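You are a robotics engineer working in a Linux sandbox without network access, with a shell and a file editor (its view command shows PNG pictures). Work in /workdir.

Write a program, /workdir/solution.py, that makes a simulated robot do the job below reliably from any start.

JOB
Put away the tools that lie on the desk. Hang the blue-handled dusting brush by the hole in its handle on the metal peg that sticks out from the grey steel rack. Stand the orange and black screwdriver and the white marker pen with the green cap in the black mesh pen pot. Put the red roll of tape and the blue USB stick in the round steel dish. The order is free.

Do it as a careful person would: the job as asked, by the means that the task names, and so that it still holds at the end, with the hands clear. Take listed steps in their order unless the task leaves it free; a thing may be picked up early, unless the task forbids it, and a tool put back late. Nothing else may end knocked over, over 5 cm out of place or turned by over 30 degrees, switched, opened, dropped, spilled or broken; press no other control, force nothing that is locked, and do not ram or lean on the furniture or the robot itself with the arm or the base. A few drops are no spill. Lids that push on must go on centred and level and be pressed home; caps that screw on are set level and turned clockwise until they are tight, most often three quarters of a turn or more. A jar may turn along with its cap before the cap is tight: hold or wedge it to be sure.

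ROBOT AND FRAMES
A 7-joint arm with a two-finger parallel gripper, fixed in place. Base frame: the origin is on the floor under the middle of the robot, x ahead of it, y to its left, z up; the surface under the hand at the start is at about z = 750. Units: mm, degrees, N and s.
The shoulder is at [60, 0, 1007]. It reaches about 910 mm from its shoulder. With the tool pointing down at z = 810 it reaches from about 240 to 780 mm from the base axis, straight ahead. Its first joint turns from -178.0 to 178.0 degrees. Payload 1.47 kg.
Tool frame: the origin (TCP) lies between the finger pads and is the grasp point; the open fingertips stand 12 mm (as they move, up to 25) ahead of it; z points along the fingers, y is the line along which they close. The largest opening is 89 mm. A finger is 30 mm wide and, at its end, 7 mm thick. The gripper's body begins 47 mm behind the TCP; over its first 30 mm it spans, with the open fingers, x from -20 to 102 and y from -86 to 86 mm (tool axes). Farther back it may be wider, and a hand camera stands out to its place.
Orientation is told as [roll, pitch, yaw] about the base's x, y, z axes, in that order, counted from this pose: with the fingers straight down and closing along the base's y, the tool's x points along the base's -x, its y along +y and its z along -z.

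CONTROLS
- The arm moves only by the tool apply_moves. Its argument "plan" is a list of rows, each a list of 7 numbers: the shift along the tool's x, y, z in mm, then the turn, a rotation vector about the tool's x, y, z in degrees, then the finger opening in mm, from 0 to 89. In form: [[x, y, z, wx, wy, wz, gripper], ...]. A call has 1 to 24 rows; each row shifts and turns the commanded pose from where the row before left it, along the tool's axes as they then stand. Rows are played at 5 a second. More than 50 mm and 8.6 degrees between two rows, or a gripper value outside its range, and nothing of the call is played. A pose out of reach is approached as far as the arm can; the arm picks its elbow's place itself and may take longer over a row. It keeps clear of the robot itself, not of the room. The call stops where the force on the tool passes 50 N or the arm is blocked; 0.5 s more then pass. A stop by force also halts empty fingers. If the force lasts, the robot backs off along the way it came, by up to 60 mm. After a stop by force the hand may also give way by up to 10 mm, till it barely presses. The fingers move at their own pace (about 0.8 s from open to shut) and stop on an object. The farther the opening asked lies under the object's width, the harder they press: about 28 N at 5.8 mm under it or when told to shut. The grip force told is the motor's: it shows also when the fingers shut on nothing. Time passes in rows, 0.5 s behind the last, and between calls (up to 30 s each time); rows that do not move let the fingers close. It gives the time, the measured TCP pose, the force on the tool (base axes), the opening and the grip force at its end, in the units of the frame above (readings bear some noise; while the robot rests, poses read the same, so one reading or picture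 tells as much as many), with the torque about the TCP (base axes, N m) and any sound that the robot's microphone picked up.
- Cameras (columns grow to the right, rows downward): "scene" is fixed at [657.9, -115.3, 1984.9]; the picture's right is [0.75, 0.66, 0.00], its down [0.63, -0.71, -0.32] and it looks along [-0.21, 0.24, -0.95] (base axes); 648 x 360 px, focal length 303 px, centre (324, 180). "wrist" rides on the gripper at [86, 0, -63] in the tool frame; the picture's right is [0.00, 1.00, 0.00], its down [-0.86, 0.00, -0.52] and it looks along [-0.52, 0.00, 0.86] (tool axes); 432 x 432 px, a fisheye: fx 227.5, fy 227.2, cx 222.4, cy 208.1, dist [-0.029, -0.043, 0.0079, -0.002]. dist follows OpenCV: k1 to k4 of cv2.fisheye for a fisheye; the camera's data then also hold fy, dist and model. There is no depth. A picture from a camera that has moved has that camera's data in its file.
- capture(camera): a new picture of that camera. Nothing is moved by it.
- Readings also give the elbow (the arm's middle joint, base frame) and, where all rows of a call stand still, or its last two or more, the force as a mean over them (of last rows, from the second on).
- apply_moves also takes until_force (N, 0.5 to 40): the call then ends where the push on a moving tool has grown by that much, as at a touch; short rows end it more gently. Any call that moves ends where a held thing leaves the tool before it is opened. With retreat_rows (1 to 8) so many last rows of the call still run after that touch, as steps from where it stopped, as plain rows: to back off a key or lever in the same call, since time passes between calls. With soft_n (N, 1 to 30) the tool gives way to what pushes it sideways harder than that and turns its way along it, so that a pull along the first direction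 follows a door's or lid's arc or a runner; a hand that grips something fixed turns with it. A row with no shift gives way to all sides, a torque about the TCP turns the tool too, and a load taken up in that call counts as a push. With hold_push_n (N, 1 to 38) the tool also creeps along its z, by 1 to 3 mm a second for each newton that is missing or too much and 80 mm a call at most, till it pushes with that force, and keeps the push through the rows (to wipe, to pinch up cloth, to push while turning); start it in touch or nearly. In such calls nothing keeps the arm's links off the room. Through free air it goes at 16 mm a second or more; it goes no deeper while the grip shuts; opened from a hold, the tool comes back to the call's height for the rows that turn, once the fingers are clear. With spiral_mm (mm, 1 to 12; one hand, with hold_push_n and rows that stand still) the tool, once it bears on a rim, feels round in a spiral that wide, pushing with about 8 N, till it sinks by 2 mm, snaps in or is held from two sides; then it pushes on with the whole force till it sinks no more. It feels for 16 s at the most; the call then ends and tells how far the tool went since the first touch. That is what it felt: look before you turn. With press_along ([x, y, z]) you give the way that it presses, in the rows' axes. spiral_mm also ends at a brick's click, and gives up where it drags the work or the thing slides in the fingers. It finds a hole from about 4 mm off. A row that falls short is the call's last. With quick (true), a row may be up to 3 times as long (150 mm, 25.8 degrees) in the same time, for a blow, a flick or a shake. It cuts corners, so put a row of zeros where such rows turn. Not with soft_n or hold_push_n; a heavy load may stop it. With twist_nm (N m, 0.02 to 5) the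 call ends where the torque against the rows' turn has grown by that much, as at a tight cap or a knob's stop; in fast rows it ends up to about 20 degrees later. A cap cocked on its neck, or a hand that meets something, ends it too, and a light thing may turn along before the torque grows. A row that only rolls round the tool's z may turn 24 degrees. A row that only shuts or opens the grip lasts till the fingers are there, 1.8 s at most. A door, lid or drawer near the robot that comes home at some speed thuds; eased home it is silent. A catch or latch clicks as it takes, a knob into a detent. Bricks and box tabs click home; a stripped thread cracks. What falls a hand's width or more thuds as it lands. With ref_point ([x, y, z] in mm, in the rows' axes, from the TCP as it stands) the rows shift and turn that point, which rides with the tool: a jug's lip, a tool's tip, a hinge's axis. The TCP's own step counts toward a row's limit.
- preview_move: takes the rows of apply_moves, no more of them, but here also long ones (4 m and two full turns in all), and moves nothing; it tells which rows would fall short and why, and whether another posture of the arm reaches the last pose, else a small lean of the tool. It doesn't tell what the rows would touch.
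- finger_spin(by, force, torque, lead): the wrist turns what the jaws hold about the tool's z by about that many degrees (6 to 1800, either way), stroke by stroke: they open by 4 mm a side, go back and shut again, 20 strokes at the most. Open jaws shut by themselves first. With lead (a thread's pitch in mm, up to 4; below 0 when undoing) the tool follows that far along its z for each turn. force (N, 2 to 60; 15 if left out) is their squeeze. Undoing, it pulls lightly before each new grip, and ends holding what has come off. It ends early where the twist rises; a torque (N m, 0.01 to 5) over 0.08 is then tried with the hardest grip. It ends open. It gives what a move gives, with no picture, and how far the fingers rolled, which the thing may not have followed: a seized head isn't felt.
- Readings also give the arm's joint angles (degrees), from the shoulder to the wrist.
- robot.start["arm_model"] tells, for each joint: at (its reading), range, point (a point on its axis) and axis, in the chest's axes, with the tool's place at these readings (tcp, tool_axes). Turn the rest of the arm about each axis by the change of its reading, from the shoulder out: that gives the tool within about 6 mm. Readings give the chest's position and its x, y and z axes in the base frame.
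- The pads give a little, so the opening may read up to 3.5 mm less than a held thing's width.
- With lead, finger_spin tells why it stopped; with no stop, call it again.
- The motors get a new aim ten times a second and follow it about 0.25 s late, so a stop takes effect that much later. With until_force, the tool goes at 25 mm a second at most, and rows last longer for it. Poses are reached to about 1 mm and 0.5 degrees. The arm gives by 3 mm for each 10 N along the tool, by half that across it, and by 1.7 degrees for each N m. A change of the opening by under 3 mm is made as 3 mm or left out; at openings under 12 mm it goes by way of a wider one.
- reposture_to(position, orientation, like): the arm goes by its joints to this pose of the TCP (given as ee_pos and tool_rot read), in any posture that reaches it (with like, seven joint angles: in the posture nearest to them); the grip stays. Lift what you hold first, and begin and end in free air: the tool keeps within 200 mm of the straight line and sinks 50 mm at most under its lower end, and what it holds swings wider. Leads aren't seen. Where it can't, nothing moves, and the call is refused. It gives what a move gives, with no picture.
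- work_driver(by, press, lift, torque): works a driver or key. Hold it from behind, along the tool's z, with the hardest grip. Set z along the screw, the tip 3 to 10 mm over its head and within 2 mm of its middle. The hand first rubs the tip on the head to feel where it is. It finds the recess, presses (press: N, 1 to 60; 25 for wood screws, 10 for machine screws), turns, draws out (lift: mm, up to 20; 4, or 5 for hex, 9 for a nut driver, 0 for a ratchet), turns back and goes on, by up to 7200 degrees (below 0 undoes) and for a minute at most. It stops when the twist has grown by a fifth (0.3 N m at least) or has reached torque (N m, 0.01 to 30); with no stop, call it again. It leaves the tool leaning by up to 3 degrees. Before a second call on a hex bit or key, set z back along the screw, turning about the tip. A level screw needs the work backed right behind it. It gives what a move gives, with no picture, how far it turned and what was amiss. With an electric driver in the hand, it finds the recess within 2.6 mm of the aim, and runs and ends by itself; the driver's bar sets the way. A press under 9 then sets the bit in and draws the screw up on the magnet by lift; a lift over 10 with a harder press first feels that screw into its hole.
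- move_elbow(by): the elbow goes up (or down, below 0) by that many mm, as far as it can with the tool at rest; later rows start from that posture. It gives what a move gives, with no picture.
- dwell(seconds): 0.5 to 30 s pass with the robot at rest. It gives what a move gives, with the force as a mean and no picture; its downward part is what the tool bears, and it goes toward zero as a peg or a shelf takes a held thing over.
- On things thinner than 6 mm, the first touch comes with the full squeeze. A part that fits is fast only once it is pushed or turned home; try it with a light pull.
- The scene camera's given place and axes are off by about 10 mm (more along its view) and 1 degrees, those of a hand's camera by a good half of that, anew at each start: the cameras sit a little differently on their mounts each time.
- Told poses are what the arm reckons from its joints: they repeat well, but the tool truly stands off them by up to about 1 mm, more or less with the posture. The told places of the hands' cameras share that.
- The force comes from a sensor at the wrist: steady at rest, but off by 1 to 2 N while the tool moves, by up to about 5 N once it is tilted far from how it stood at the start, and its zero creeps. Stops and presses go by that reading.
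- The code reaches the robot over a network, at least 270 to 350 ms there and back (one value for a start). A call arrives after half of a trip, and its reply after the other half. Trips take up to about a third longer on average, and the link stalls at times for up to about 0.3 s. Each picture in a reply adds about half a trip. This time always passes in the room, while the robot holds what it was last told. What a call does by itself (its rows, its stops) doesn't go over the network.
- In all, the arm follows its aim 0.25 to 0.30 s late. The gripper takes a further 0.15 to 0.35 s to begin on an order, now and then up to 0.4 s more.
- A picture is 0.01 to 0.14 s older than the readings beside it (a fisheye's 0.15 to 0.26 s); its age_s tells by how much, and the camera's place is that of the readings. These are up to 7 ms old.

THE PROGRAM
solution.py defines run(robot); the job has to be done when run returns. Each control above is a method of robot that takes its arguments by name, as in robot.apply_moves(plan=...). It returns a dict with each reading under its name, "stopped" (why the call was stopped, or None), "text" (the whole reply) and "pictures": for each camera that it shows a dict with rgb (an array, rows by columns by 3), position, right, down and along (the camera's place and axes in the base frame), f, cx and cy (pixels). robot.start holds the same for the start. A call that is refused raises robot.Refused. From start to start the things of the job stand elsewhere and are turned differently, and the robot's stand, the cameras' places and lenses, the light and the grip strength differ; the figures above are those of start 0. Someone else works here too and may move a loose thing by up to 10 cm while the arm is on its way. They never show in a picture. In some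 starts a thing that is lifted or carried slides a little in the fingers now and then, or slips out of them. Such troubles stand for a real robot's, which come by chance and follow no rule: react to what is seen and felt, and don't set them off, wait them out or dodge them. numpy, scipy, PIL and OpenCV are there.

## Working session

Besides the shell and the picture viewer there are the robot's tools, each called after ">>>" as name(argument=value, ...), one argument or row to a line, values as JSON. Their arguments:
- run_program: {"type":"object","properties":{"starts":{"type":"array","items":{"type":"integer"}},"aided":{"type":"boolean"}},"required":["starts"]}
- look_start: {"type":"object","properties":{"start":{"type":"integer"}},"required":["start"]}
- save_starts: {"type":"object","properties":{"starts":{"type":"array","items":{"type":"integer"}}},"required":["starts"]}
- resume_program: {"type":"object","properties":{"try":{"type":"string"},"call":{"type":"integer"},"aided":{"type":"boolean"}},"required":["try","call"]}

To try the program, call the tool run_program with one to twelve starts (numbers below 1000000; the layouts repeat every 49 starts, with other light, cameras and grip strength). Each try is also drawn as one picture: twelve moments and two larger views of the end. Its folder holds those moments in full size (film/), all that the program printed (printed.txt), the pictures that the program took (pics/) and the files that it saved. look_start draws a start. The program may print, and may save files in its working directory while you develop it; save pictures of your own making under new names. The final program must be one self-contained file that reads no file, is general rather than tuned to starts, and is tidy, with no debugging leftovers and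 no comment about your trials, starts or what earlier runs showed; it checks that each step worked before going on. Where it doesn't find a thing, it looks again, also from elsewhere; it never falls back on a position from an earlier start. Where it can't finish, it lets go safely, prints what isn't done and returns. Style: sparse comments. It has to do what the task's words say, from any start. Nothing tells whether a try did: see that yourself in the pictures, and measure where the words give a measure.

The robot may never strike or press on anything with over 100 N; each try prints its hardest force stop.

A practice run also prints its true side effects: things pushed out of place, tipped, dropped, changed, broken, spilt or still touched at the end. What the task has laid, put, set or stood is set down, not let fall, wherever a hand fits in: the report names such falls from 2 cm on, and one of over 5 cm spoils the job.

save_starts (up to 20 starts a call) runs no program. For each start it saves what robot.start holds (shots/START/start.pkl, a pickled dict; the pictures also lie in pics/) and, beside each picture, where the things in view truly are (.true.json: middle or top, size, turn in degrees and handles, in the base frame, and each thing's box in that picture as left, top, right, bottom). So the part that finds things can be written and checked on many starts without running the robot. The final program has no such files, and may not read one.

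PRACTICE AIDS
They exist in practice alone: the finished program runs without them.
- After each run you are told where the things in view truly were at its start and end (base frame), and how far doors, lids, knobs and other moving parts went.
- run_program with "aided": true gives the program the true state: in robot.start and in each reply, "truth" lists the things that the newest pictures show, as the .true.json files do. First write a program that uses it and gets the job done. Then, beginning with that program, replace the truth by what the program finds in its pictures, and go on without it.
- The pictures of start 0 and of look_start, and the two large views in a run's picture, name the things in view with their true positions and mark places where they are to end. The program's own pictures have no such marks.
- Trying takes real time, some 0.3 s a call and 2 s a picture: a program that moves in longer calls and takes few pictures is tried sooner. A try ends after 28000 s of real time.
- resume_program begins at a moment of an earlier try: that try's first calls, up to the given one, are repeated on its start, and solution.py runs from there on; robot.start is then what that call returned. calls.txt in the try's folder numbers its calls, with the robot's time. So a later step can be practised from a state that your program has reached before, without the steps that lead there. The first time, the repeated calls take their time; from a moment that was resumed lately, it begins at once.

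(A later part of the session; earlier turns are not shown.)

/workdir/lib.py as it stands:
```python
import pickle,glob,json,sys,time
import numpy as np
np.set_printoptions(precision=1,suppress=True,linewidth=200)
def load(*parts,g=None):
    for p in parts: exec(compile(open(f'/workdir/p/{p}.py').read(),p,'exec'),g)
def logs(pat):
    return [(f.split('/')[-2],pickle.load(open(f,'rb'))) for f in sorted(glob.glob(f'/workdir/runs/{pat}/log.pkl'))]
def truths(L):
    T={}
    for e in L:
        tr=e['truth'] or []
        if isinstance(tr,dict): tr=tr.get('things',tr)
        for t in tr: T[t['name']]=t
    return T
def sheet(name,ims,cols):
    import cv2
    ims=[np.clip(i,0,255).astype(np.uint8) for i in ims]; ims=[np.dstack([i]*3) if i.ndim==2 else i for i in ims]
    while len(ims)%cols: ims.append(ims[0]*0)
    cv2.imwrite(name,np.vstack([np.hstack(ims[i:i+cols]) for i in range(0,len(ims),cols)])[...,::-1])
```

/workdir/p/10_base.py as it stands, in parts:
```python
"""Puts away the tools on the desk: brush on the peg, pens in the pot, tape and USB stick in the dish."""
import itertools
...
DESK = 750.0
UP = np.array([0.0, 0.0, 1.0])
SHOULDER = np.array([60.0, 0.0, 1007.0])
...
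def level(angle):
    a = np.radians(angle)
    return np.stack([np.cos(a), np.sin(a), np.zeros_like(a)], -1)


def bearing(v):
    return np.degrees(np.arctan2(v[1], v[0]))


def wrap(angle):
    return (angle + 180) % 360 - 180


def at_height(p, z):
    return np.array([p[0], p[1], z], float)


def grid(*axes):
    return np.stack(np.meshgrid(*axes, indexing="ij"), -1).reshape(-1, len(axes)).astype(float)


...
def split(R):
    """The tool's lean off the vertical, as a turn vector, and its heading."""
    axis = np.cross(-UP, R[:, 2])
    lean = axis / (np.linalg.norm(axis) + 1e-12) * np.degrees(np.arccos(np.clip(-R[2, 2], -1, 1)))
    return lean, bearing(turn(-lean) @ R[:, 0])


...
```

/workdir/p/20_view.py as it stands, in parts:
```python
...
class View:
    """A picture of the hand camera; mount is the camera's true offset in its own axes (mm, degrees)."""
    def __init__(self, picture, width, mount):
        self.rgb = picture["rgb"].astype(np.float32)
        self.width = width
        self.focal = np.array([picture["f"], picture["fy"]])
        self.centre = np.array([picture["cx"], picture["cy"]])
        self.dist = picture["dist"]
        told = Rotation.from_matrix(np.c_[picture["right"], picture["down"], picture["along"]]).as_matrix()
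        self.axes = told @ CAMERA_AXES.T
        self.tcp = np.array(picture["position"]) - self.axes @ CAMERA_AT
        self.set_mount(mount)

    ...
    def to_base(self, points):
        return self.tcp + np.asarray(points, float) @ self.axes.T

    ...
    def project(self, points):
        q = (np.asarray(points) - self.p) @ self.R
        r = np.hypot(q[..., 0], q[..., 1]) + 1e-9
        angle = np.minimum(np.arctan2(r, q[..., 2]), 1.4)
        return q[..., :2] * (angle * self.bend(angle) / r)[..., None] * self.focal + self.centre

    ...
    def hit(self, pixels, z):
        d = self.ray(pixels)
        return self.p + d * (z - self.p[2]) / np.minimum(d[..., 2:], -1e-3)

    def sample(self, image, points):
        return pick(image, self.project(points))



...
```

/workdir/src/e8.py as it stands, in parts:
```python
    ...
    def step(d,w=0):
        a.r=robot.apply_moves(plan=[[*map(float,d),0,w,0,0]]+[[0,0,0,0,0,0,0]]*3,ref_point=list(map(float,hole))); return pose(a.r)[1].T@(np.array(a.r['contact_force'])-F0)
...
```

View /workdir/v/a.png

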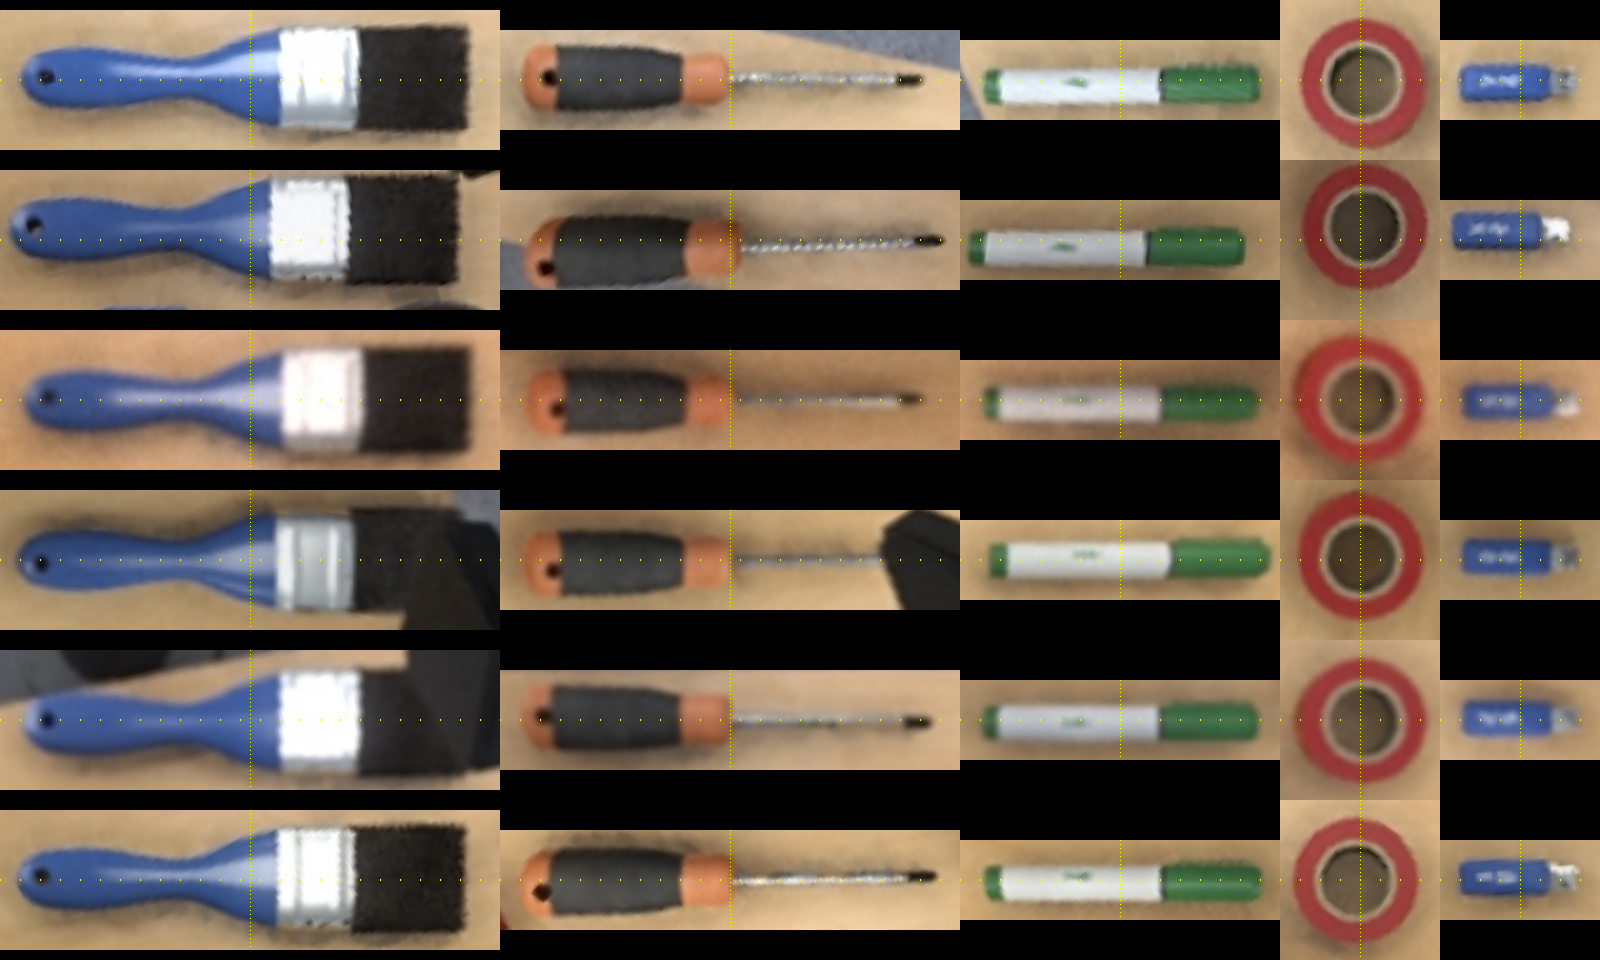

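```bash
cd /workdir; cat > t20.py <<'E'
from lib import *
load('10_base','20_view','x_survey',g=globals())
def feat(view):
    hsv = cv2.cvtColor(view.rgb / 255, cv2.COLOR_RGB2HSV)
    m = (hsv[..., 0] > 18) & (hsv[..., 0] < 48) & (hsv[..., 1] > .25) & (hsv[..., 1] < .7) & (hsv[..., 2] > .35)
    w=np.median(view.rgb[m], 0)
    n = np.log((cv2.GaussianBlur(view.rgb, (0, 0), 0.6) + 8) / (w + 8))
    return np.dstack([n[...,0]-n[...,1],n[...,2]-n[...,1],n[...,1]]),w
M={n:m for n,m,_ in pickle.load(open('v/mounts.pkl','rb'))}
parts={'bblue':('dusting brush',-92,-50,6,764),'ferrule':('dusting brush',22,48,15,766),'bristle':('dusting brush',62,100,15,764),'grip':('cross screwdriver',-78,-35,6,775),'neck':('cross screwdriver',-18,-6,5,772),'white':('marker pen',-52,12,3,765),'cap':('marker pen',28,60,3,765),'usb':('usb stick',-24,10,4,758),'tape':('insulating tape',23,28,5,769),'tapein':('insulating tape',-8,8,8,752),'dishfloor':('steel parts dish',-40,40,40,767),'potfloor':('pen pot',-15,15,15,757),'shadow':('dusting brush',-110,110,45,750)}
A={k:[] for k in parts}; pts=[]
for name,L in logs('019_*')+logs('020_*'):
    if name not in M or name=='020_start14': continue
    V=[View(e['pic'],88.7,M[name]) for e in L[1:4]]; T=truths(L); Fs=[feat(v) for v in V]
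    print(name,[f[1] for f in Fs])
    for k,(n,a,b,w,z) in parts.items():
        t=T[n]; c=np.array(t['centre']); i=min(range(3),key=lambda i:np.linalg.norm(V[i].p-c)); v=V[i]
        g=grid(np.linspace(a,b,12),np.linspace(-w,w,5)); P=at_height(c,z)+g[:,:1]*level(t['yaw'])+g[:,1:]*level(t['yaw']+90)
        A[k].append(np.stack([v.sample(Fs[i][0][...,j],P) for j in range(3)],-1))
np.set_printoptions(precision=2)
for k in parts:
    a=np.concatenate(A[k]); print('%10s'%k,*[np.percentile(a[:,j],[3,25,50,75,97]) for j in range(3)])
E
python3 t20.py
```

```text
019_start0 [array([205., 175., 133.], dtype=float32), array([197., 168., 126.], dtype=float32), array([194., 166., 126.], dtype=float32)]
019_start10 [array([192., 162., 120.], dtype=float32), array([186., 156., 116.], dtype=float32), array([179., 150., 111.], dtype=float32)]
019_start15 [array([213., 174., 127.], dtype=float32), array([187., 152., 110.], dtype=float32), array([188., 153., 110.], dtype=float32)]
019_start19 [array([236., 192., 139.], dtype=float32), array([227., 185., 133.], dtype=float32), array([204., 165., 118.], dtype=float32)]
019_start27 [array([212., 163., 113.], dtype=float32), array([177., 135.,  93.], dtype=float32), array([203., 156., 108.], dtype=float32)]
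020_start2 [array([191., 146., 104.], dtype=float32), array([197., 151., 106.], dtype=float32), array([197., 152., 108.], dtype=float32)]
020_start23 [array([196., 162., 116.], dtype=float32), array([186., 153., 110.], dtype=float32), array([178., 148., 106.], dtype=float32)]
020_start25 [array([206., 170., 130.], dtype=float32), array([204., 169., 129.], dtype=float32), array([197., 164., 125.], dtype=float32)]
020_start31 [array([161., 132.,  91.], dtype=float32), array([160., 131.,  90.], dtype=float32), array([165., 135.,  93.], dtype=float32)]
020_start34 [array([189., 156., 116.], dtype=float32), array([201., 166., 124.], dtype=float32), array([200., 166., 124.], dtype=float32)]
020_start4 [array([193., 159., 112.], dtype=float32), array([202., 166., 118.], dtype=float32), array([185., 153., 109.], dtype=float32)]
020_start7 [array([185., 143., 102.], dtype=float32), array([169., 130.,  92.], dtype=float32), array([194., 150., 107.], dtype=float32)]
     bblue [-0.58 -0.53 -0.5  -0.45 -0.32] [0.56 0.73 0.76 0.78 0.81] [-0.74 -0.62 -0.57 -0.49 -0.11]
   ferrule [-0.24 -0.21 -0.2  -0.19 -0.15] [0.26 0.3  0.31 0.32 0.34] [-0.18  0.12  0.34  0.43  0.51]
   bristle [-0.15 -0.12 -0.1  -0.08 -0.06] [0.19 0.22 0.24 0.26 0.3 ] [-1.6  -1.44 -1.36 -1.25 -1.11]
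      grip [-0.2  -0.19 -0.18 -0.17 -0.15] [0.26 0.28 0.28 0.29 0.31] [-1.09 -0.94 -0.87 -0.79 -0.67]
      neck [0.19 0.22 0.24 0.27 0.29] [-0.09 -0.05 -0.02 -0.    0.04] [-0.45 -0.33 -0.25 -0.19 -0.1 ]
     white [-0.25 -0.21 -0.2  -0.19 -0.16] [0.25 0.29 0.3  0.3  0.31] [0.01 0.14 0.21 0.26 0.33]
       cap [-0.71 -0.68 -0.66 -0.63 -0.57] [-0.18 -0.14 -0.12 -0.08 -0.04] [-0.59 -0.46 -0.38 -0.32 -0.23]
       usb [-0.51 -0.45 -0.39 -0.34 -0.28] [0.51 0.61 0.7  0.76 0.81] [-0.69 -0.57 -0.47 -0.3  -0.06]
      tape [0.35 0.6  0.72 0.77 0.86] [0.15 0.22 0.25 0.27 0.3 ] [-1.14 -1.06 -0.93 -0.81 -0.55]
    tapein [-0.08 -0.02 -0.    0.01  0.04] [-0.02  0.02  0.05  0.08  0.19] [-0.99 -0.84 -0.69 -0.59 -0.32]
 dishfloor [-0.22 -0.21 -0.2  -0.2  -0.19] [0.3  0.32 0.33 0.33 0.35] [-0.47 -0.35 -0.29 -0.22 -0.13]
  potfloor [-0.21 -0.2  -0.19 -0.18 -0.14] [0.26 0.3  0.31 0.32 0.33] [-1.1  -1.05 -1.01 -0.9  -0.62]
    shadow [-0.51 -0.16 -0.02 -0.01  0.01] [-0.01  0.03  0.08  0.3   0.77] [-1.37 -0.55 -0.1   0.04  0.34]
```

```bash
cd /workdir; cat > t21.py <<'E'
from lib import *
load('10_base',g=globals())
for s in range(40):
    T={}
    for f in glob.glob(f'shots/{s}/pics/*.true.json'):
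        for t in json.load(open(f))['things']: T[t['name']]=t
    o=[]
    for n,off in(('cross screwdriver',-55),('marker pen',0),('insulating tape',0),('pen pot',0),('steel parts dish',0)):
        t=T.get(n)
        if not t: continue
        p=np.array(t['centre'])+off*level(t['yaw'])-SHOULDER; d=np.hypot(*p[:2])
        if d>670: o.append('%s %d %d'%(n.split()[-2 if n[0]=='m' else -1],d,wrap(t['yaw']-bearing(p))))
    if o: print(s,o)
st=pickle.load(open('shots/0/start.pkl','rb')); print(st['arm_model'])
E
python3 t21.py
```

```text
0 ['marker 711 86']
1 ['marker 679 -13', 'tape 724 -79']
2 ['marker 701 138', 'tape 679 -42']
3 ['marker 673 84', 'tape 741 65']
4 ['marker 808 126', 'tape 689 -32']
5 ['marker 746 -130']
6 ['marker 766 -35', 'tape 695 23']
7 ['screwdriver 749 -83', 'tape 709 166', 'dish 700 -84']
8 ['screwdriver 695 145', 'tape 724 133', 'pot 673 -40', 'dish 700 -84']
9 ['marker 749 93', 'tape 689 160']
10 ['dish 686 -109']
12 ['marker 755 16']
13 ['marker 729 44']
14 ['marker 765 -9', 'dish 708 -80']
15 ['marker 691 -82']
16 ['screwdriver 679 158', 'marker 714 -54']
17 ['tape 734 -31']
18 ['tape 695 144']
19 ['screwdriver 692 147', 'tape 771 58']
20 ['screwdriver 687 -124']
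22 ['screwdriver 723 -125', 'marker 736 59', 'dish 700 -84']
23 ['dish 686 -109']
24 ['screwdriver 676 -152', 'marker 709 -131', 'dish 701 -84']
26 ['marker 703 71', 'tape 789 -68', 'dish 700 -84']
27 ['screwdriver 714 -98']
28 ['marker 772 -97', 'dish 700 -84']
29 ['marker 688 12', 'tape 733 -73', 'dish 700 -84']
30 ['marker 692 17', 'tape 796 -147', 'dish 701 -84']
31 ['marker 706 115', 'tape 691 36']
32 ['tape 672 -38']
33 ['tape 718 62']
34 ['marker 683 -36', 'tape 764 -23', 'dish 698 -88']
35 ['marker 717 -37', 'tape 688 -143']
37 ['marker 750 85', 'tape 670 -45']
38 ['marker 704 56', 'tape 727 91']
39 ['marker 721 0']
{'at': [58.44, -25.08, -13.46, 85.06, -6.56, 119.24, -137.18], 'range': [[-175.0, 175.0], [-116.0, 118.0], [-175.0, 175.0], [-3.0, 181.0], [-175.0, 175.0], [-95.0, 178.0], [-175.0, 175.0]], 'point': [[60.0, 0.0, 0.0], [60.0, 0.0, 0.0], [-5.0, -105.8, 265.4], [29.6, -72.8, 287.0], [226.5, 99.0, 521.6], [226.5, 99.0, 521.6], [282.2, 150.7, 424.6]], 'axis': [[0.0, 0.0, 1.0], [-0.8521, 0.5234, 0.0], [-0.2219, -0.3612, 0.9057], [-0.7183, 0.6887, 0.0987], [0.6378, 0.5953, 0.4888], [-0.6819, 0.7315, -0.0011], [0.001, -0.0005, -1.0]], 'slides': [False, False, False, False, False, False, False], 'tcp': [282.3, 150.7, 274.8], 'tool_axes': [[-1.0, -0.003, -0.001], [-0.003, 1.0, -0.0005], [0.001, -0.0005, -1.0]]}
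```

```bash
cd /workdir; cat > p/25_find.py <<'E'


# ---------------------------------------------------------------- finding things

# log(red/green), log(blue/green) and the range of log(green), all against the desk's wood
COLOURS = {
    "wood": (0.0, 0.02, -1.1, 0.4),
    "blue": (-0.47, 0.72, -0.9, 0.0),
    "light": (-0.2, 0.31, -0.5, 1.0),
    "black": (-0.15, 0.26, -3.0, -0.75),
    "orange": (0.24, -0.02, -0.7, 0.1),
    "green": (-0.65, -0.12, -0.8, 0.0),
    "red": (0.68, 0.24, -1.3, -0.4),
}


def colour_maps(view):
    if view.maps is None:
        hue, saturation, value = cv2.split(cv2.cvtColor(view.rgb / 255, cv2.COLOR_RGB2HSV))
        woody = (abs(hue - 33) < 15) & (abs(saturation - 0.47) < 0.23) & (value > 0.35)
        wood = np.median(view.rgb[woody], 0) if woody.sum() > 300 else np.array([195, 158, 114])
        n = np.log((cv2.GaussianBlur(view.rgb, (0, 0), 0.6) + 8) / (wood + 8))
        r, g, b = n[..., 0], n[..., 1], n[..., 2]
        far = np.array([(r - g - a) ** 2 + (b - g - c) ** 2 + 0.4 * (g - np.clip(g, low, high)) ** 2
                        for a, c, low, high in COLOURS.values()])
        like = np.exp(-(far - far.min(0)) / 0.015)
        maps = dict(zip(COLOURS, like / like.sum(0)), dark=np.clip(-n.max(2) / 0.7, 0, 1))
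        maps["grey"] = maps["light"] + maps["black"]
        rows, columns = np.indices(g.shape)
        seen = np.hypot(columns - view.centre[0], rows - view.centre[1]) < 210
        seen &= rows < view.project(view.to_base([38, 0, -47]))[1]
        view.maps = {name: cv2.GaussianBlur(np.float32(m * seen), (0, 0), 0.7) for name, m in maps.items()}
    return view.maps


class Patch:
    """An outline of one colour, at a height over the thing's foot; a weight below 0 makes it a hole."""

    def __init__(self, colour, height, corners, weight=1.0):
        corners = np.r_[corners, corners[:1]]
        way = np.r_[0, np.cumsum(np.linalg.norm(np.diff(corners, axis=0), axis=1))]
        marks = (np.arange(28) + 0.5) * way[-1] / 28
        at, ahead = (np.c_[np.interp(m, way, corners[:, 0]), np.interp(m, way, corners[:, 1])]
                     for m in (marks, marks + 0.1))
        self.colour, self.weight = colour, weight
        self.points = np.c_[at, np.full(28, height)]
        self.normals = np.c_[(ahead - at)[:, ::-1] * [10, -10], np.zeros(28)]


def bar(colour, height, *profile):
    side = np.array(profile, float)
    return Patch(colour, height, np.r_[side * [1, -1], side[::-1]])


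def disc(colour, height, radius, weight=1.0):
    return Patch(colour, height, radius * level(np.arange(0, 360, 10))[:, :2], weight)


class Kind:
    """Looks and bulk of a thing, with x along its length; seed is a point on its first patch."""

    def __init__(self, name, seed, patches, ends, radius, height, least):
        self.name, self.seed, self.patches = name, np.array(seed, float), patches
        self.ends, self.radius, self.height, self.least = ends, radius, height, least
        self.round = ends == (0, 0)

    def match(self, view, origins, axes, margin):
        """How well the outlines fit the picture, for each pose."""
        total = 0
        for patch in self.patches:
            pairs = np.r_[patch.points - margin * patch.normals, patch.points + margin * patch.normals]
            points = origins[..., None, :] + pairs @ np.swapaxes(axes, -1, -2)
            inside, outside = np.split(view.sample(colour_maps(view)[patch.colour], points), 2, axis=-1)
            total = total + patch.weight * (inside - outside).mean(-1)
        return total / sum(abs(patch.weight) for patch in self.patches)


BRUSH = Kind("brush", (-30, 0, 10), [
    bar("blue", 10, (-114, 4), (-107, 12), (-85, 15.5), (-60, 13), (-35, 9), (-15, 14), (15, 24)),
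    bar("light", 14, (15, 25), (55, 25)),
    bar("dark", 11, (55, 25), (109, 25))], (-100, 90), 26, 17, 0.4)
SCREWDRIVER = Kind("screwdriver", (-12, 0, 18), [
    bar("orange", 18, (-24, 12), (0, 12)),
    bar("orange", 18, (-103, 7), (-87, 16)),
    bar("dark", 18, (-87, 16), (-60, 16), (-24, 13))], (-87, 85), 17, 31, 0.35)
MARKER = Kind("marker", (28, 0, 10), [
    bar("green", 10, (22, 9.5), (69, 9)),
    bar("light", 10, (-60, 8.5), (20, 8.5))], (-58, 58), 10, 18, 0.4)
TAPE = Kind("tape", (25, 0, 19), [disc("red", 15, 31), disc("red", 19, 20, -1)], (0, 0), 31, 19, 0.4)
STICK = Kind("USB stick", (-20, 0, 7), [
    bar("blue", 7, (-29, 9), (16, 9)),
    Patch("grey", 6, np.array([(17, -6), (29, -6), (29, 6), (17, 6)]), 0.3)], (-20, 20), 10, 9, 0.45)
POT = Kind("pen pot", (38, 0, 97), [disc("dark", 97, 40), disc("dark", 97, 37, -1), disc("dark", 5, 36, 0.7)],
           (0, 0), 41, 98, 0.2)
DISH = Kind("dish", (0, 0, 17), [disc("grey", 42, 74)], (0, 0), 75, 42, 0.5)


class Thing:
    def __init__(self, kind, at, yaw, score=0.0):
        self.kind, self.at, self.yaw, self.score = kind, at, yaw, score

    def point(self, along, height):
        return self.at + along * level(self.yaw) + height * UP


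def lying(yaw):
    return np.stack([level(yaw), level(yaw + 90), level(yaw) * 0 + UP], -1)


def climb(score, start, steps, rounds=12):
    """Pattern search; score takes many rows of parameters at once."""
    best, steps = np.array(start, float), np.array(steps, float)
    moves = grid(*[(0, -1, 1) if step else (0,) for step in steps])
    for _ in range(rounds):
        values = score(best + moves * steps)
        best = best + moves[values.argmax()] * steps
        steps = steps if values.argmax() else steps / 2
    return best, values.max()


def find(view, kind, allowed, floor=DESK):
    """The best match for a thing that lies at an allowed place, or None."""
    pixels = np.argwhere(colour_maps(view)[kind.patches[0].colour] > 0.4)[:, ::-1]
    seeds = np.unique(np.round(view.hit(pixels, floor + kind.seed[2])[:, :2] / 4), axis=0) * 4
    seeds = seeds[allowed(np.c_[seeds, np.full(len(seeds), floor)]) & (np.hypot(*(seeds - view.p[:2]).T) < 500)]
    if not len(seeds):
        return None
    yaws = np.arange(0, 360, 90 if kind.round else 7.5)

    def origins(poses):
        return np.c_[poses[:, :2], np.full(len(poses), floor)] - kind.seed[0] * level(poses[:, 2])

    def fit(poses, margin):
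        return kind.match(view, origins(poses), lying(poses[:, 2]), margin)

    poses = np.concatenate([np.c_[seeds, np.full(len(seeds), yaw)] for yaw in yaws])
    scores = np.concatenate([fit(part, 4) for part in np.split(poses, len(yaws))])
    best = None
    for _ in range(4):
        pose = poses[scores.argmax()]
        scores[np.linalg.norm(origins(poses) - origins(pose[None]), axis=1) < 12] = -1
        spin = 0 if kind.round else 1
        pose, _ = climb(lambda q: fit(q, 3), pose, (2, 2, 3 * spin), 6)
        pose, score = climb(lambda q: fit(q, 1.5) + fit(q, 2.5), pose, (1, 1, spin))
        if best is None or score / 2 > best.score:
            best = Thing(kind, origins(pose[None])[0], pose[2], score / 2)
    return best if best.score > kind.least else None
E
python3 - <<'E'
s=open('/workdir/p/20_view.py').read()
s=s.replace("        self.width = width\n","        self.width, self.maps = width, None\n")
open('/workdir/p/20_view.py','w').write(s)
E
cat > t22.py <<'E'
from lib import *
load('10_base','20_view','25_find','x_survey',g=globals())
M={n:m for n,m,_ in pickle.load(open('v/mounts.pkl','rb'))}
K={'dusting brush':BRUSH,'cross screwdriver':SCREWDRIVER,'marker pen':MARKER,'insulating tape':TAPE,'usb stick':STICK,'pen pot':POT,'steel parts dish':DISH}
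sel=sys.argv[1:]
for k in K.values(): k.least=-1
for n,k in K.items():
  if sel and k.name.split()[-1] not in sel: continue
  print(k.name); E=[]; t0=time.time()
  for name,L in logs('019_*')+logs('020_*'):
    if name not in M: continue
    V=[View(e['pic'],88.7,M[name]) for e in L[1:4]]; T=truths(L)
    pg=T['rack peg']; u=level(pg['yaw']); v=level(pg['yaw']+90); o=np.array(pg['top'])+79*u-254*v
    on=lambda P:((P-o)@u>-15)&((P-o)@u<900)&((P-o)@v>-15)&((P-o)@v<480)
    t=T[n]; c=np.array(t['centre']); R=[find(w,k,on) for w in V]
    good=[r for r in R if r and np.hypot(*(r.at-c)[:2])<14]
    f=[find(w,k,lambda P:on(P)&(np.hypot(*(P-c)[:,:2].T)>k.radius+k.ends[1]+25)) for w in V]; f=[x for x in f if x]; fb=max(f,key=lambda r:r.score) if f else None
    b=max(good,key=lambda r:r.score) if good else None
    e=np.r_[(b.at-c)@level(t['yaw']),(b.at-c)@level(t['yaw']+90),0 if k.round else wrap(b.yaw-t['yaw'])] if b else np.zeros(3); E.append(e)
    print('  %-12s'%name,' '.join('%.2f%s'%(r.score,'' if r in good else '!') if r else ' -- ' for r in R),e,'false %.2f (%d,%d)'%(fb.score,(fb.at-o)@u,(fb.at-o)@v) if fb else '')
  print('  median',np.median(E,0),'%.1fs'%((time.time()-t0)/len(E)/6))
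E
python3 t22.py
```

```text
brush
  019_start0   0.64 0.34 0.09! [-0.5 -1.2  0.1] false 0.18 (244,155)
  019_start10  0.60 0.38 0.10! [-3.7 -0.6 -0.2] false 0.13 (233,467)
  019_start15  0.61 0.12! 0.09! [ 2.  -1.4  0.6] false 0.12 (240,466)
  019_start19  0.66 0.19 0.08! [ 1.9 -0.8  0.1] false 0.14 (-40,378)
  019_start27  0.70 0.14! 0.08! [-2.9 -0.5 -0.6] false 0.14 (-30,374)
  020_start14  0.13 0.38! 0.60 [-5.4 -6.3 -0.3] false 0.13 (230,460)
  020_start2   0.11! 0.49 0.51 [ 2.2 -0.6 -0.1] false 0.14 (234,469)
  020_start23  0.32 0.52 0.54 [-3.2  0.3 -0.1] false 0.14 (236,473)
  020_start25  0.29 0.52 0.63 [-0.4  3.1  0.2] false 0.13 (234,466)
  020_start31  0.11! 0.42 0.59 [ 0.3 -3.8 -0.2] false 0.14 (234,465)
  020_start34  0.10! 0.39 0.48 [-0.2  0.7  0.4] false 0.14 (235,472)
  020_start4   0.24 0.52 0.63 [-2.2 -1.6 -0.3] false 0.14 (-39,400)
  020_start7   0.11! 0.13! 0.61 [-1.1 -4.3 -0.5] false 0.14 (232,465)
  median [-0.5 -0.8 -0.1] 0.7s
screwdriver
  019_start0   0.34! 0.54 0.21 [-1.1  0.4  0. ] false 0.12 (505,152)
  019_start10  0.14 0.46 0.42 [-1.9  0.9 -0.2] false 0.15 (730,202)
  019_start15  0.32 0.53 0.19! [0.7 1.1 0.1] false 0.14 (421,16)
  019_start19  0.18! 0.34 0.50 [ 2.3 -0.9 -2. ] false 0.10 (676,160)
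  019_start27  0.15! 0.35 0.50 [-3.5 -0.8 -0.5] false 0.15 (491,179)
  020_start14  0.34 0.37 0.26 [ 2.8  3.  -1.3] false 0.10 (384,157)
  020_start2   0.45 0.38 0.22! [ 1.  -0.6 -0.3] false 0.10 (490,237)
  020_start23  0.44 0.34 0.14! [-0.2  0.1 -1.3] false 0.14 (542,209)
  020_start25  0.42 0.40 0.13! [-5.4 -0.  -0.4] false 0.12 (617,161)
  020_start31  0.36 0.43 0.27 [-1.9  1.2 -1.2] false 0.16 (695,69)
  020_start34  0.49 0.34 0.22! [-0.9  0.8  0.3] false 0.17 (607,151)
  020_start4   0.43 0.43 0.23 [-0.3 -0.8 -0.6] false 0.16 (612,68)
  020_start7   0.53 0.33! 0.17! [ 0.7 -3.  -0.6] false 0.20 (486,223)
  median [-0.3  0.1 -0.5] 0.3s
marker
  019_start0    --  0.47 0.74 [-0.3  2.7 -0.7] false 0.12 (845,420)
  019_start10  0.23! 0.51 0.67 [-1.5  1.4 -0.3] false 0.14 (860,403)
  019_start15   --  0.58 0.70 [-3.1 -1.2 -0.3] false 0.12 (842,418)
  019_start19  0.70 0.73 0.32! [3.1 1.7 0.2] false 0.12 (854,404)
  019_start27  0.48 0.69 0.36 [-1.4  3.1 -0.3] false 0.12 (843,426)
  020_start14  0.78 0.67 0.38 [-7.6  3.9 -0.5] false 0.13 (849,397)
  020_start2   0.67 0.62 0.43 [-0.3  1.8 -0. ] false 0.13 (861,405)
  020_start23  0.69 0.46  --  [ 4.6 -0.3 -0.4] 
  020_start25  0.77 0.70 0.40 [-4.7  1.8 -0.2] 
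  020_start31  0.72 0.61 0.28 [-0.1  4.1 -0.4] false 0.13 (858,400)
  020_start34  0.71 0.59 0.40 [-0.9  1.1 -0.2] false 0.12 (866,409)
  020_start4   0.78 0.61 0.07! [ 0.4  1.4 -0. ] false 0.13 (859,404)
  020_start7   0.66 0.67 0.43 [ 0.2  4.  -0.6] false 0.13 (856,401)
  median [-0.3  1.8 -0.3] 0.1s
tape
  019_start0   0.43 0.73 0.55 [1.2 0.5 0. ] false 0.01 (337,73)
  019_start10   --  0.38 0.67 [ 0.8 -2.1  0. ] false 0.01 (492,5)
  019_start15  0.36 0.56 0.39 [-2.3  1.7  0. ] 
  019_start19   --  0.49 0.73 [1.1 3.  0. ] false 0.01 (696,38)
  019_start27  0.38 0.70 0.38 [-0.7 -1.3  0. ] 
  020_start14  0.02! 0.74 0.60 [ 2.  -7.1  0. ] false 0.02 (500,19)
  020_start2   0.60 0.62 0.37 [0.3 0.4 0. ] false 0.01 (533,124)
  020_start23  0.73 0.52 0.20 [ 0.6 -1.2  0. ] false 0.01 (548,85)
  020_start25  0.73 0.48 0.25 [ 2.  -0.3  0. ] false 0.02 (446,48)
  020_start31  0.67 0.35 0.10! [-2.2 -0.3  0. ] false 0.01 (510,99)
  020_start34  0.65 0.35 0.07! [1.8 0.7 0. ] 
  020_start4   0.69 0.50 0.27 [-2.5  0.2  0. ] false 0.08 (535,122)
  020_start7   0.72 0.64 0.31 [3.2 0.8 0. ] false 0.01 (591,157)
  median [0.8 0.2 0. ] 0.1s
USB stick
  019_start0   0.64 0.65 0.30! [-1.2  2.6  0.4] false 0.42 (171,82)
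  019_start10  0.56 0.41 0.25! [-1.7  1.1 -0.6] false 0.36 (87,33)
  019_start15  0.48 0.56 0.25! [2.7 0.1 0.8] false 0.37 (110,86)
  019_start19  0.61 0.61 0.27! [-0.7  3.6  0.6] false 0.50 (199,459)
  019_start27  0.60 0.58 0.25! [-0.4 -0.2 -0.1] false 0.39 (82,102)
  020_start14  0.33! 0.38! 0.67 [-5.3 -5.1 -0.1] false 0.41 (165,78)
  020_start2   0.25! 0.39! 0.50 [0.4 0.8 0.8] false 0.43 (140,72)
  020_start23  0.32! 0.53 0.64 [-0.9 -1.6  1.2] false 0.44 (145,84)
  020_start25  0.38! 0.62 0.66 [-2.3 -0.5 -0.1] false 0.53 (313,466)
  020_start31  0.31! 0.51 0.63 [ 3.   0.8 -0.1] false 0.43 (183,97)
  020_start34  0.27! 0.48 0.56 [-1.  -1.   0.8] false 0.40 (153,49)
  020_start4   0.34! 0.38! 0.66 [-1.6 -1.6 -0.3] false 0.45 (182,96)
  020_start7   0.25! 0.54 0.59 [ 2.2 -1.9 -0.5] false 0.39 (132,48)
  median [-0.9 -0.2 -0.1] 0.6s
pen pot
  019_start0   0.20 0.23 0.07! [-0.1 -2.2  0. ] false 0.09 (250,72)
  019_start10  0.21 0.21 0.13 [0.3 2.2 0. ] false 0.09 (164,58)
  019_start15  0.15 0.23 0.08 [-0.9  0.8  0. ] false 0.07 (129,290)
  019_start19  0.22 0.24 0.15 [ 0.4 -2.2  0. ] false 0.08 (69,55)
  019_start27  0.12 0.26 0.15 [ 1.6 -1.1  0. ] false 0.09 (98,-6)
  020_start14  0.09! 0.15 0.23 [-5.  -1.8  0. ] false 0.09 (422,0)
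  020_start2   0.07! 0.23 0.17 [-0.5  0.3  0. ] false 0.09 (254,79)
  020_start23  0.22 0.26 0.16 [-1.8  1.2  0. ] false 0.07 (198,-26)
  020_start25  0.15 0.24 0.22 [-0.3  1.5  0. ] false 0.08 (54,60)
  020_start31  0.09! 0.23 0.24 [ 0.6 -2.4  0. ] false 0.09 (265,89)
  020_start34  0.10 0.26 0.21 [ 0.3 -0.7  0. ] false 0.08 (241,57)
  020_start4   0.09! 0.18 0.26 [0.8 1.2 0. ] false 0.09 (404,-30)
  020_start7   0.06! 0.26 0.23 [-2.3  0.9  0. ] false 0.09 (201,70)
  median [-0.1  0.3  0. ] 0.5s
dish
  019_start0   0.60 0.46 0.19! [-1.7 -1.6  0. ] false 0.20 (611,332)
  019_start10  0.51 0.29 0.21! [-0.9 -0.6  0. ] false 0.21 (762,333)
  019_start15  0.61 0.42 0.21! [-0.4 -2.5  0. ] false 0.22 (452,332)
  019_start19  0.64 0.45 0.20! [-1.5 -2.9  0. ] false 0.20 (227,147)
  019_start27  0.54 0.37 0.20! [-0.7 -0.6  0. ] false 0.20 (640,331)
  020_start14  0.23! 0.43 0.75 [-4.  -5.1  0. ] false 0.23 (844,433)
  020_start2   0.21! 0.48 0.63 [-0.2  0.3  0. ] false 0.21 (466,332)
  020_start23  0.22! 0.50 0.51 [1.2 0.3 0. ] false 0.26 (367,159)
  020_start25  0.19! 0.36 0.63 [ 0.3 -1.4  0. ] false 0.20 (575,328)
  020_start31  0.19! 0.45 0.62 [-0.7 -2.8  0. ] false 0.19 (467,332)
  020_start34  0.20! 0.45 0.52 [0.1 0.4 0. ] false 0.22 (483,340)
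  020_start4   0.20! 0.43 0.65 [-1.4 -1.1  0. ] false 0.22 (450,335)
  020_start7   0.19! 0.47 0.67 [-0.7 -2.7  0. ] false 0.19 (179,112)
  median [-0.7 -1.4  0. ] 0.4s
```

```bash
cd /workdir; python3 - <<'E'
s=open('/workdir/p/25_find.py').read()
s=s.replace('''            total = total + patch.weight * (inside - outside).mean(-1)
''','''            step = patch.weight * (inside - outside)
            total = total + step.mean(-1) - self.strict * step.std(-1)
''')
s=s.replace("radius, height, least):","radius, height, least, strict=0.0):").replace("        self.round =","        self.strict, self.round = strict,")
s=s.replace("(-20, 20), 10, 9, 0.45)","(-20, 20), 10, 9, 0.3, strict=1.0)")
s=s.replace('''        pose, score = climb(lambda q: fit(q, 1.5) + fit(q, 2.5), pose, (1, 1, spin))
''','''        pixel = np.linalg.norm(origins(pose[None]) - view.p) / view.focal[0]
        pose, score = climb(lambda q: fit(q, 1.2 * pixel) + fit(q, 2 * pixel), pose, (1, 1, spin))
''')
open('/workdir/p/25_find.py','w').write(s)
E
python3 t22.py stick pot screwdriver
```

```text
screwdriver
  019_start0   0.49 0.64 0.28 [-1.3  0.5  0.3] false 0.18 (505,151)
  019_start10  0.22 0.56 0.53 [-2.  1.  0.] false 0.23 (730,202)
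  019_start15  0.42 0.61 0.25! [ 0.6  0.9 -0.2] false 0.19 (421,16)
  019_start19  0.26! 0.44 0.58 [ 2.1 -0.8 -2. ] false 0.13 (675,159)
  019_start27  0.22! 0.48 0.57 [-3.6 -0.7 -0.2] false 0.22 (491,179)
  020_start14  0.44 0.46 0.37 [ 2.9  2.3 -1.7] false 0.13 (384,157)
  020_start2   0.55 0.47 0.34! [ 1.  -0.6 -0.3] false 0.16 (493,233)
  020_start23  0.52 0.42 0.22! [-0.5  0.2 -0.9] false 0.22 (561,193)
  020_start25  0.50 0.52 0.20! [ 0.1 -0.2  3.1] false 0.18 (608,222)
  020_start31  0.47 0.51 0.39 [-2.   1.1 -1.2] false 0.23 (694,65)
  020_start34  0.58 0.47 0.35! [-1.1  0.9  0.5] false 0.24 (720,149)
  020_start4   0.52 0.50 0.32 [ 5.9 -1.3 -0.7] false 0.29 (610,66)
  020_start7   0.60 0.43! 0.27! [ 0.5 -2.9 -0.2] false 0.27 (532,194)
  median [ 0.1  0.2 -0.2] 0.4s
USB stick
  019_start0   0.59 0.59 0.16! [-0.9  2.7  0.4] false 0.18 (289,415)
  019_start10  0.47 0.37 0.14! [-1.9  1.1 -0.4] false 0.19 (290,415)
  019_start15  0.39 0.49 0.12! [2.6 0.1 0.2] false 0.15 (288,413)
  019_start19  0.50 0.57 0.14! [-0.5  3.5  0.8] false 0.34 (199,458)
  019_start27  0.52 0.50 0.13! [-0.5 -0.1  0.1] false 0.28 (-26,106)
  020_start14  0.19! 0.18! 0.62 [-5.3 -5.1  0.3] false 0.20 (286,404)
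  020_start2   0.13! 0.15! 0.37 [-0.2  0.7  0.3] false 0.15 (77,76)
  020_start23  0.33 0.51 0.54 [-0.5 -1.6  1.3] false 0.21 (205,105)
  020_start25  0.43 0.58 0.56 [-0.7  1.1  1.1] false 0.33 (313,467)
  020_start31  0.19! 0.49 0.52 [ 3.   0.8 -0.5] false 0.21 (293,411)
  020_start34  0.16 0.45 0.47 [-0.4 -1.1  0.6] false 0.17 (296,417)
  020_start4   0.21! 0.16! 0.56 [-1.7 -1.6 -0.4] false 0.23 (291,412)
  020_start7   0.14! 0.42 0.47 [ 2.  -1.9  0. ] false 0.17 (292,410)
  median [-0.5  0.1  0.3] 0.6s
pen pot
  019_start0   0.22 0.24 0.08! [-0.2 -2.3  0. ] false 0.11 (249,71)
  019_start10  0.23 0.23 0.18 [0.2 2.5 0. ] false 0.13 (164,58)
  019_start15  0.16 0.24 0.10 [-1.   0.8  0. ] false 0.08 (103,-7)
  019_start19  0.24 0.23 0.18 [ 0.3 -1.8  0. ] false 0.10 (68,55)
  019_start27  0.16 0.25 0.17 [ 1.7 -1.1  0. ] false 0.09 (597,270)
  020_start14  0.09! 0.17 0.22 [-5.3 -1.7  0. ] false 0.11 (239,76)
  020_start2   0.09 0.24 0.19 [-0.5 -0.   0. ] false 0.12 (253,78)
  020_start23  0.24 0.27 0.18 [-1.9  1.2  0. ] false 0.10 (198,-26)
  020_start25  0.18 0.25 0.24 [-0.3  1.4  0. ] false 0.10 (54,59)
  020_start31  0.10! 0.24 0.25 [ 0.8 -2.4  0. ] false 0.11 (265,89)
  020_start34  0.12 0.27 0.23 [ 0.3 -0.7  0. ] false 0.10 (241,57)
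  020_start4   0.11! 0.19 0.27 [0.9 1.2 0. ] false 0.11 (405,-30)
  020_start7   0.08! 0.27 0.25 [-2.3  0.9  0. ] false 0.11 (201,70)
  median [-0.2 -0.   0. ] 0.6s
```

```bash
cd /workdir; python3 - <<'E'
s=open('/workdir/p/25_find.py').read()
i=s.index('class Patch:'); j=s.index('class Thing:')
s=s[:i]+'''class Patch:
    """An area of one colour at a height over the thing's foot; its outlines run anticlockwise."""

    def __init__(self, colour, height, *outlines):
        at, ahead = [], []
        for corners in outlines:
            corners = np.r_[corners, corners[:1]]
            way = np.r_[0, np.cumsum(np.linalg.norm(np.diff(corners, axis=0), axis=1))]
            marks = (np.arange(28) + 0.5) * way[-1] / 28
            for store, m in ((at, marks), (ahead, marks + 0.1)):
                store.extend(np.c_[np.interp(m, way, corners[:, 0]), np.interp(m, way, corners[:, 1]), m * 0 + height])
        self.colour, self.points = colour, np.array(at)
        self.normals = np.cross((ahead - self.points) * 10, UP)


def bar(*profile):
    side = np.array(profile, float)
    return np.r_[side * [1, -1], side[::-1]]


def circle(radius):
    return radius * level(np.arange(0, 360, 10))[:, :2]


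class Kind:
    """Looks and bulk of a thing, with x along its length; seed is a point on its first patch."""

    def __init__(self, name, seed, patches, ends, radius, height, least, strict=0.0):
        self.name, self.seed, self.patches = name, np.array(seed, float), patches
        self.ends, self.radius, self.height = ends, radius, height
        self.least, self.strict, self.round = least, strict, ends == (0, 0)

    def match(self, view, origins, axes, margin):
        """How well the outlines fit the picture, for each pose."""
        roots = []
        for patch in self.patches:
            pairs = np.r_[patch.points - margin * patch.normals, patch.points + margin * patch.normals]
            points = origins[..., None, :] + pairs @ np.swapaxes(axes, -1, -2)
            step = np.subtract(*np.split(view.sample(colour_maps(view)[patch.colour], points), 2, axis=-1))
            roots.append(np.sqrt(np.maximum(step.mean(-1) - self.strict * step.std(-1), 0) + 0.005))
        return np.mean(roots, 0) ** 2


BRUSH = Kind("brush", (-30, 0, 10), [
    Patch("blue", 10, bar((-114, 4), (-107, 12), (-85, 15.5), (-60, 13), (-35, 9), (-15, 14), (15, 24))),
    Patch("light", 14, bar((15, 25), (55, 25))),
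    Patch("dark", 11, bar((55, 25), (109, 25)))], (-100, 90), 26, 17, 0.3)
SCREWDRIVER = Kind("screwdriver", (-12, 0, 18), [
    Patch("orange", 18, bar((-24, 12), (0, 12))),
    Patch("orange", 18, bar((-103, 7), (-87, 16))),
    Patch("dark", 18, bar((-87, 16), (-60, 16), (-24, 13))),
    Patch("grey", 10, bar((0, 3), (98, 3)))], (-87, 85), 17, 31, 0.3)
MARKER = Kind("marker", (28, 0, 10), [
    Patch("green", 10, bar((22, 9.5), (69, 9))),
    Patch("light", 10, bar((-60, 8.5), (20, 8.5)))], (-58, 58), 10, 18, 0.35)
TAPE = Kind("tape", (25, 0, 19), [Patch("red", 18, circle(31), circle(20)[::-1])], (0, 0), 31, 19, 0.35)
STICK = Kind("USB stick", (-20, 0, 7), [
    Patch("blue", 7, bar((-29, 9), (16, 9))),
    Patch("grey", 6, bar((17, 6), (29, 6)))], (-20, 20), 10, 9, 0.2, strict=0.7)
POT = Kind("pen pot", (38, 0, 97), [
    Patch("dark", 97, circle(40), circle(37)[::-1]),
    Patch("dark", 5, circle(36))], (0, 0), 41, 98, 0.15)
DISH = Kind("dish", (0, 0, 17), [Patch("grey", 42, circle(74))], (0, 0), 75, 42, 0.35)


'''+s[j:]
open('/workdir/p/25_find.py','w').write(s)
E
python3 t22.py stick pot screwdriver
```

```text
screwdriver
  019_start0   0.49 0.64 0.33 [-1.4 -0.7 -0.9] false 0.11 (506,151)
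  019_start10  0.24 0.61 0.48 [-2.1  0.4 -0.5] false 0.14 (730,202)
  019_start15  0.49 0.64 0.11! [ 0.7  0.9 -0.1] false 0.11 (407,5)
  019_start19  0.19 0.50 0.56 [ 2.2  1.  -0.1] false 0.09 (618,210)
  019_start27  0.14! 0.47 0.61 [-3.6 -1.1 -0.4] false 0.14 (490,179)
  020_start14  0.45 0.51 0.41 [ 2.6  3.9 -0.4] false 0.13 (317,179)
  020_start2   0.55 0.51 0.40! [ 1.  -0.   0.4] false 0.10 (448,258)
  020_start23  0.54 0.49 0.17! [-0.3  0.8 -0.4] false 0.13 (561,194)
  020_start25  0.56 0.51 0.10! [-5.7 -0.8 -1. ] false 0.12 (610,223)
  020_start31  0.51 0.56 0.46 [-2.   2.1 -0.3] false 0.15 (694,65)
  020_start34  0.56 0.47 0.25 [-1.1 -0.7 -1.2] false 0.21 (608,154)
  020_start4   0.54 0.54 0.40 [ 5.8 -0.9 -0.2] false 0.17 (610,65)
  020_start7   0.63 0.41 0.18! [ 0.6 -2.8 -0.2] false 0.17 (528,177)
  median [-0.3 -0.  -0.4] 0.5s
USB stick
  019_start0   0.66 0.64 0.21! [-0.9  0.9 -0.5] false 0.33 (289,415)
  019_start10  0.59 0.48 0.27! [-2.1  1.1 -0.6] false 0.33 (289,415)
  019_start15  0.51 0.59 0.26! [2.4 0.1 0.6] false 0.31 (288,413)
  019_start19  0.60 0.60 0.28! [-1.   3.7  1.2] false 0.33 (285,412)
  019_start27  0.60 0.60 0.28! [-3.4  0.6  0.2] false 0.33 (286,418)
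  020_start14  0.34! 0.34! 0.67 [-5.5 -5.1 -0.1] false 0.37 (286,404)
  020_start2   0.21! 0.31! 0.51 [-0.4  0.8  0.6] false 0.31 (289,413)
  020_start23  0.36 0.51 0.63 [-0.9 -1.6  1. ] false 0.34 (294,419)
  020_start25  0.43 0.62 0.65 [-2.2 -0.6 -0.2] false 0.36 (389,412)
  020_start31  0.33! 0.56 0.62 [ 2.7  0.8 -0.4] false 0.36 (293,411)
  020_start34  0.31! 0.50 0.58 [-0.8 -1.   0.8] false 0.33 (296,417)
  020_start4   0.35! 0.32! 0.65 [-1.8 -1.6 -0.3] false 0.38 (292,412)
  020_start7   0.27! 0.49 0.59 [ 1.7 -1.8 -0.4] false 0.33 (292,410)
  median [-0.9  0.1 -0.1] 0.6s
pen pot
  019_start0   0.19 0.18 0.11! [ 2.5 -3.6  0. ] false 0.14 (249,71)
  019_start10  0.20 0.18! 0.19 [0.7 5.  0. ] false 0.18 (164,58)
  019_start15  0.18 0.17 0.11! [-7.5  4.4  0. ] false 0.11 (237,175)
  019_start19  0.19 0.18 0.19 [-0.7 -4.   0. ] false 0.13 (69,55)
  019_start27  0.19 0.16 0.15 [ 7.7 -1.7  0. ] false 0.10 (600,149)
  020_start14  0.10! 0.15! 0.17 [-7.4 -0.3  0. ] false 0.15 (240,76)
  020_start2   0.10! 0.18 0.17 [-0.1 -2.4  0. ] false 0.16 (253,78)
  020_start23  0.20 0.18 0.14! [1.3 5.4 0. ] false 0.14 (197,-26)
  020_start25  0.18 0.14 0.18 [-1.9  3.9  0. ] false 0.13 (55,61)
  020_start31  0.12! 0.15 0.17 [-1.8 -3.1  0. ] false 0.15 (264,89)
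  020_start34  0.12! 0.18 0.18 [-0.1  0.9  0. ] false 0.14 (242,56)
  020_start4   0.14! 0.15 0.17 [3.3 3.3 0. ] false 0.14 (404,-29)
  020_start7   0.11! 0.18 0.18 [-2.4  2.3  0. ] false 0.16 (201,70)
  median [-0.1  0.9  0. ] 0.5s
```

```bash
cd /workdir; cat > t23.py <<'E'
from lib import *
load('10_base','20_view','25_find','x_survey',g=globals())
M={n:m for n,m,_ in pickle.load(open('v/mounts.pkl','rb'))}
ims=[];ims2=[];ims3=[]
np.set_printoptions(precision=2)
for name,L in logs('019_*')[:2]+logs('020_*')[1:5]:
    V=[View(e['pic'],88.7,M[name]) for e in L[1:4]]; T=truths(L); c=np.array(T['pen pot']['centre']); v=min(V,key=lambda v:np.linalg.norm(v.p-c))
    x,y=v.project(at_height(c,810)).astype(int); im=v.rgb[y-60:y+60,x-60:x+60]; 
    ims.append(cv2.resize(im,(260,260),interpolation=cv2.INTER_CUBIC)); d=colour_maps(v)['dark']; ims2.append(cv2.resize(d[y-60:y+60,x-60:x+60]*255,(260,260)))
    for z,rs in((847,np.arange(32,48)),(755,np.arange(28,44))):
        best=None
        for dx in grid(np.arange(-5,5.1),np.arange(-5,5.1),[0]):
            pr=v.sample(d,at_height(c,z)+dx+rs[:,None,None]*level(np.arange(0,360,10))).mean(1)
            s=np.abs(np.diff(pr)).max()
            if best is None or s>best[0]: best=s,pr
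        print(z,best[1])
sheet('v/a.png',ims+ims2,6)
E
python3 t23.py
```

```text
847 [0.76 0.74 0.74 0.77 0.83 0.9  0.96 0.96 0.88 0.69 0.49 0.36 0.3  0.27 0.23 0.19]
755 [1.   1.   0.99 0.99 0.98 0.97 0.98 0.98 0.99 0.99 0.99 0.97 0.92 0.84 0.73 0.63]
847 [0.66 0.67 0.69 0.74 0.81 0.88 0.93 0.94 0.86 0.71 0.55 0.43 0.35 0.31 0.3  0.29]
755 [1.   1.   1.   1.   1.   0.99 1.   1.   1.   1.   0.99 0.98 0.95 0.88 0.79 0.69]
847 [0.76 0.76 0.77 0.8  0.86 0.91 0.94 0.91 0.78 0.59 0.42 0.31 0.24 0.19 0.14 0.11]
755 [1.   1.   1.   1.   1.   0.99 0.99 0.99 0.99 0.99 0.99 0.97 0.92 0.85 0.75 0.66]
847 [0.65 0.64 0.63 0.64 0.71 0.81 0.91 0.95 0.86 0.67 0.45 0.32 0.25 0.22 0.2  0.17]
755 [0.97 0.98 0.98 0.97 0.97 0.96 0.97 0.97 0.98 0.98 0.98 0.97 0.92 0.84 0.72 0.61]
847 [0.69 0.69 0.73 0.78 0.84 0.9  0.95 0.95 0.85 0.65 0.44 0.33 0.29 0.28 0.27 0.26]
755 [0.99 0.99 0.99 0.99 0.99 0.99 0.99 0.99 0.99 1.   0.99 0.98 0.94 0.86 0.76 0.65]
847 [0.53 0.53 0.56 0.62 0.7  0.79 0.85 0.86 0.75 0.57 0.4  0.3  0.26 0.25 0.24 0.23]
755 [0.91 0.92 0.93 0.94 0.95 0.96 0.96 0.97 0.98 0.98 0.97 0.94 0.87 0.77 0.64 0.53]
```

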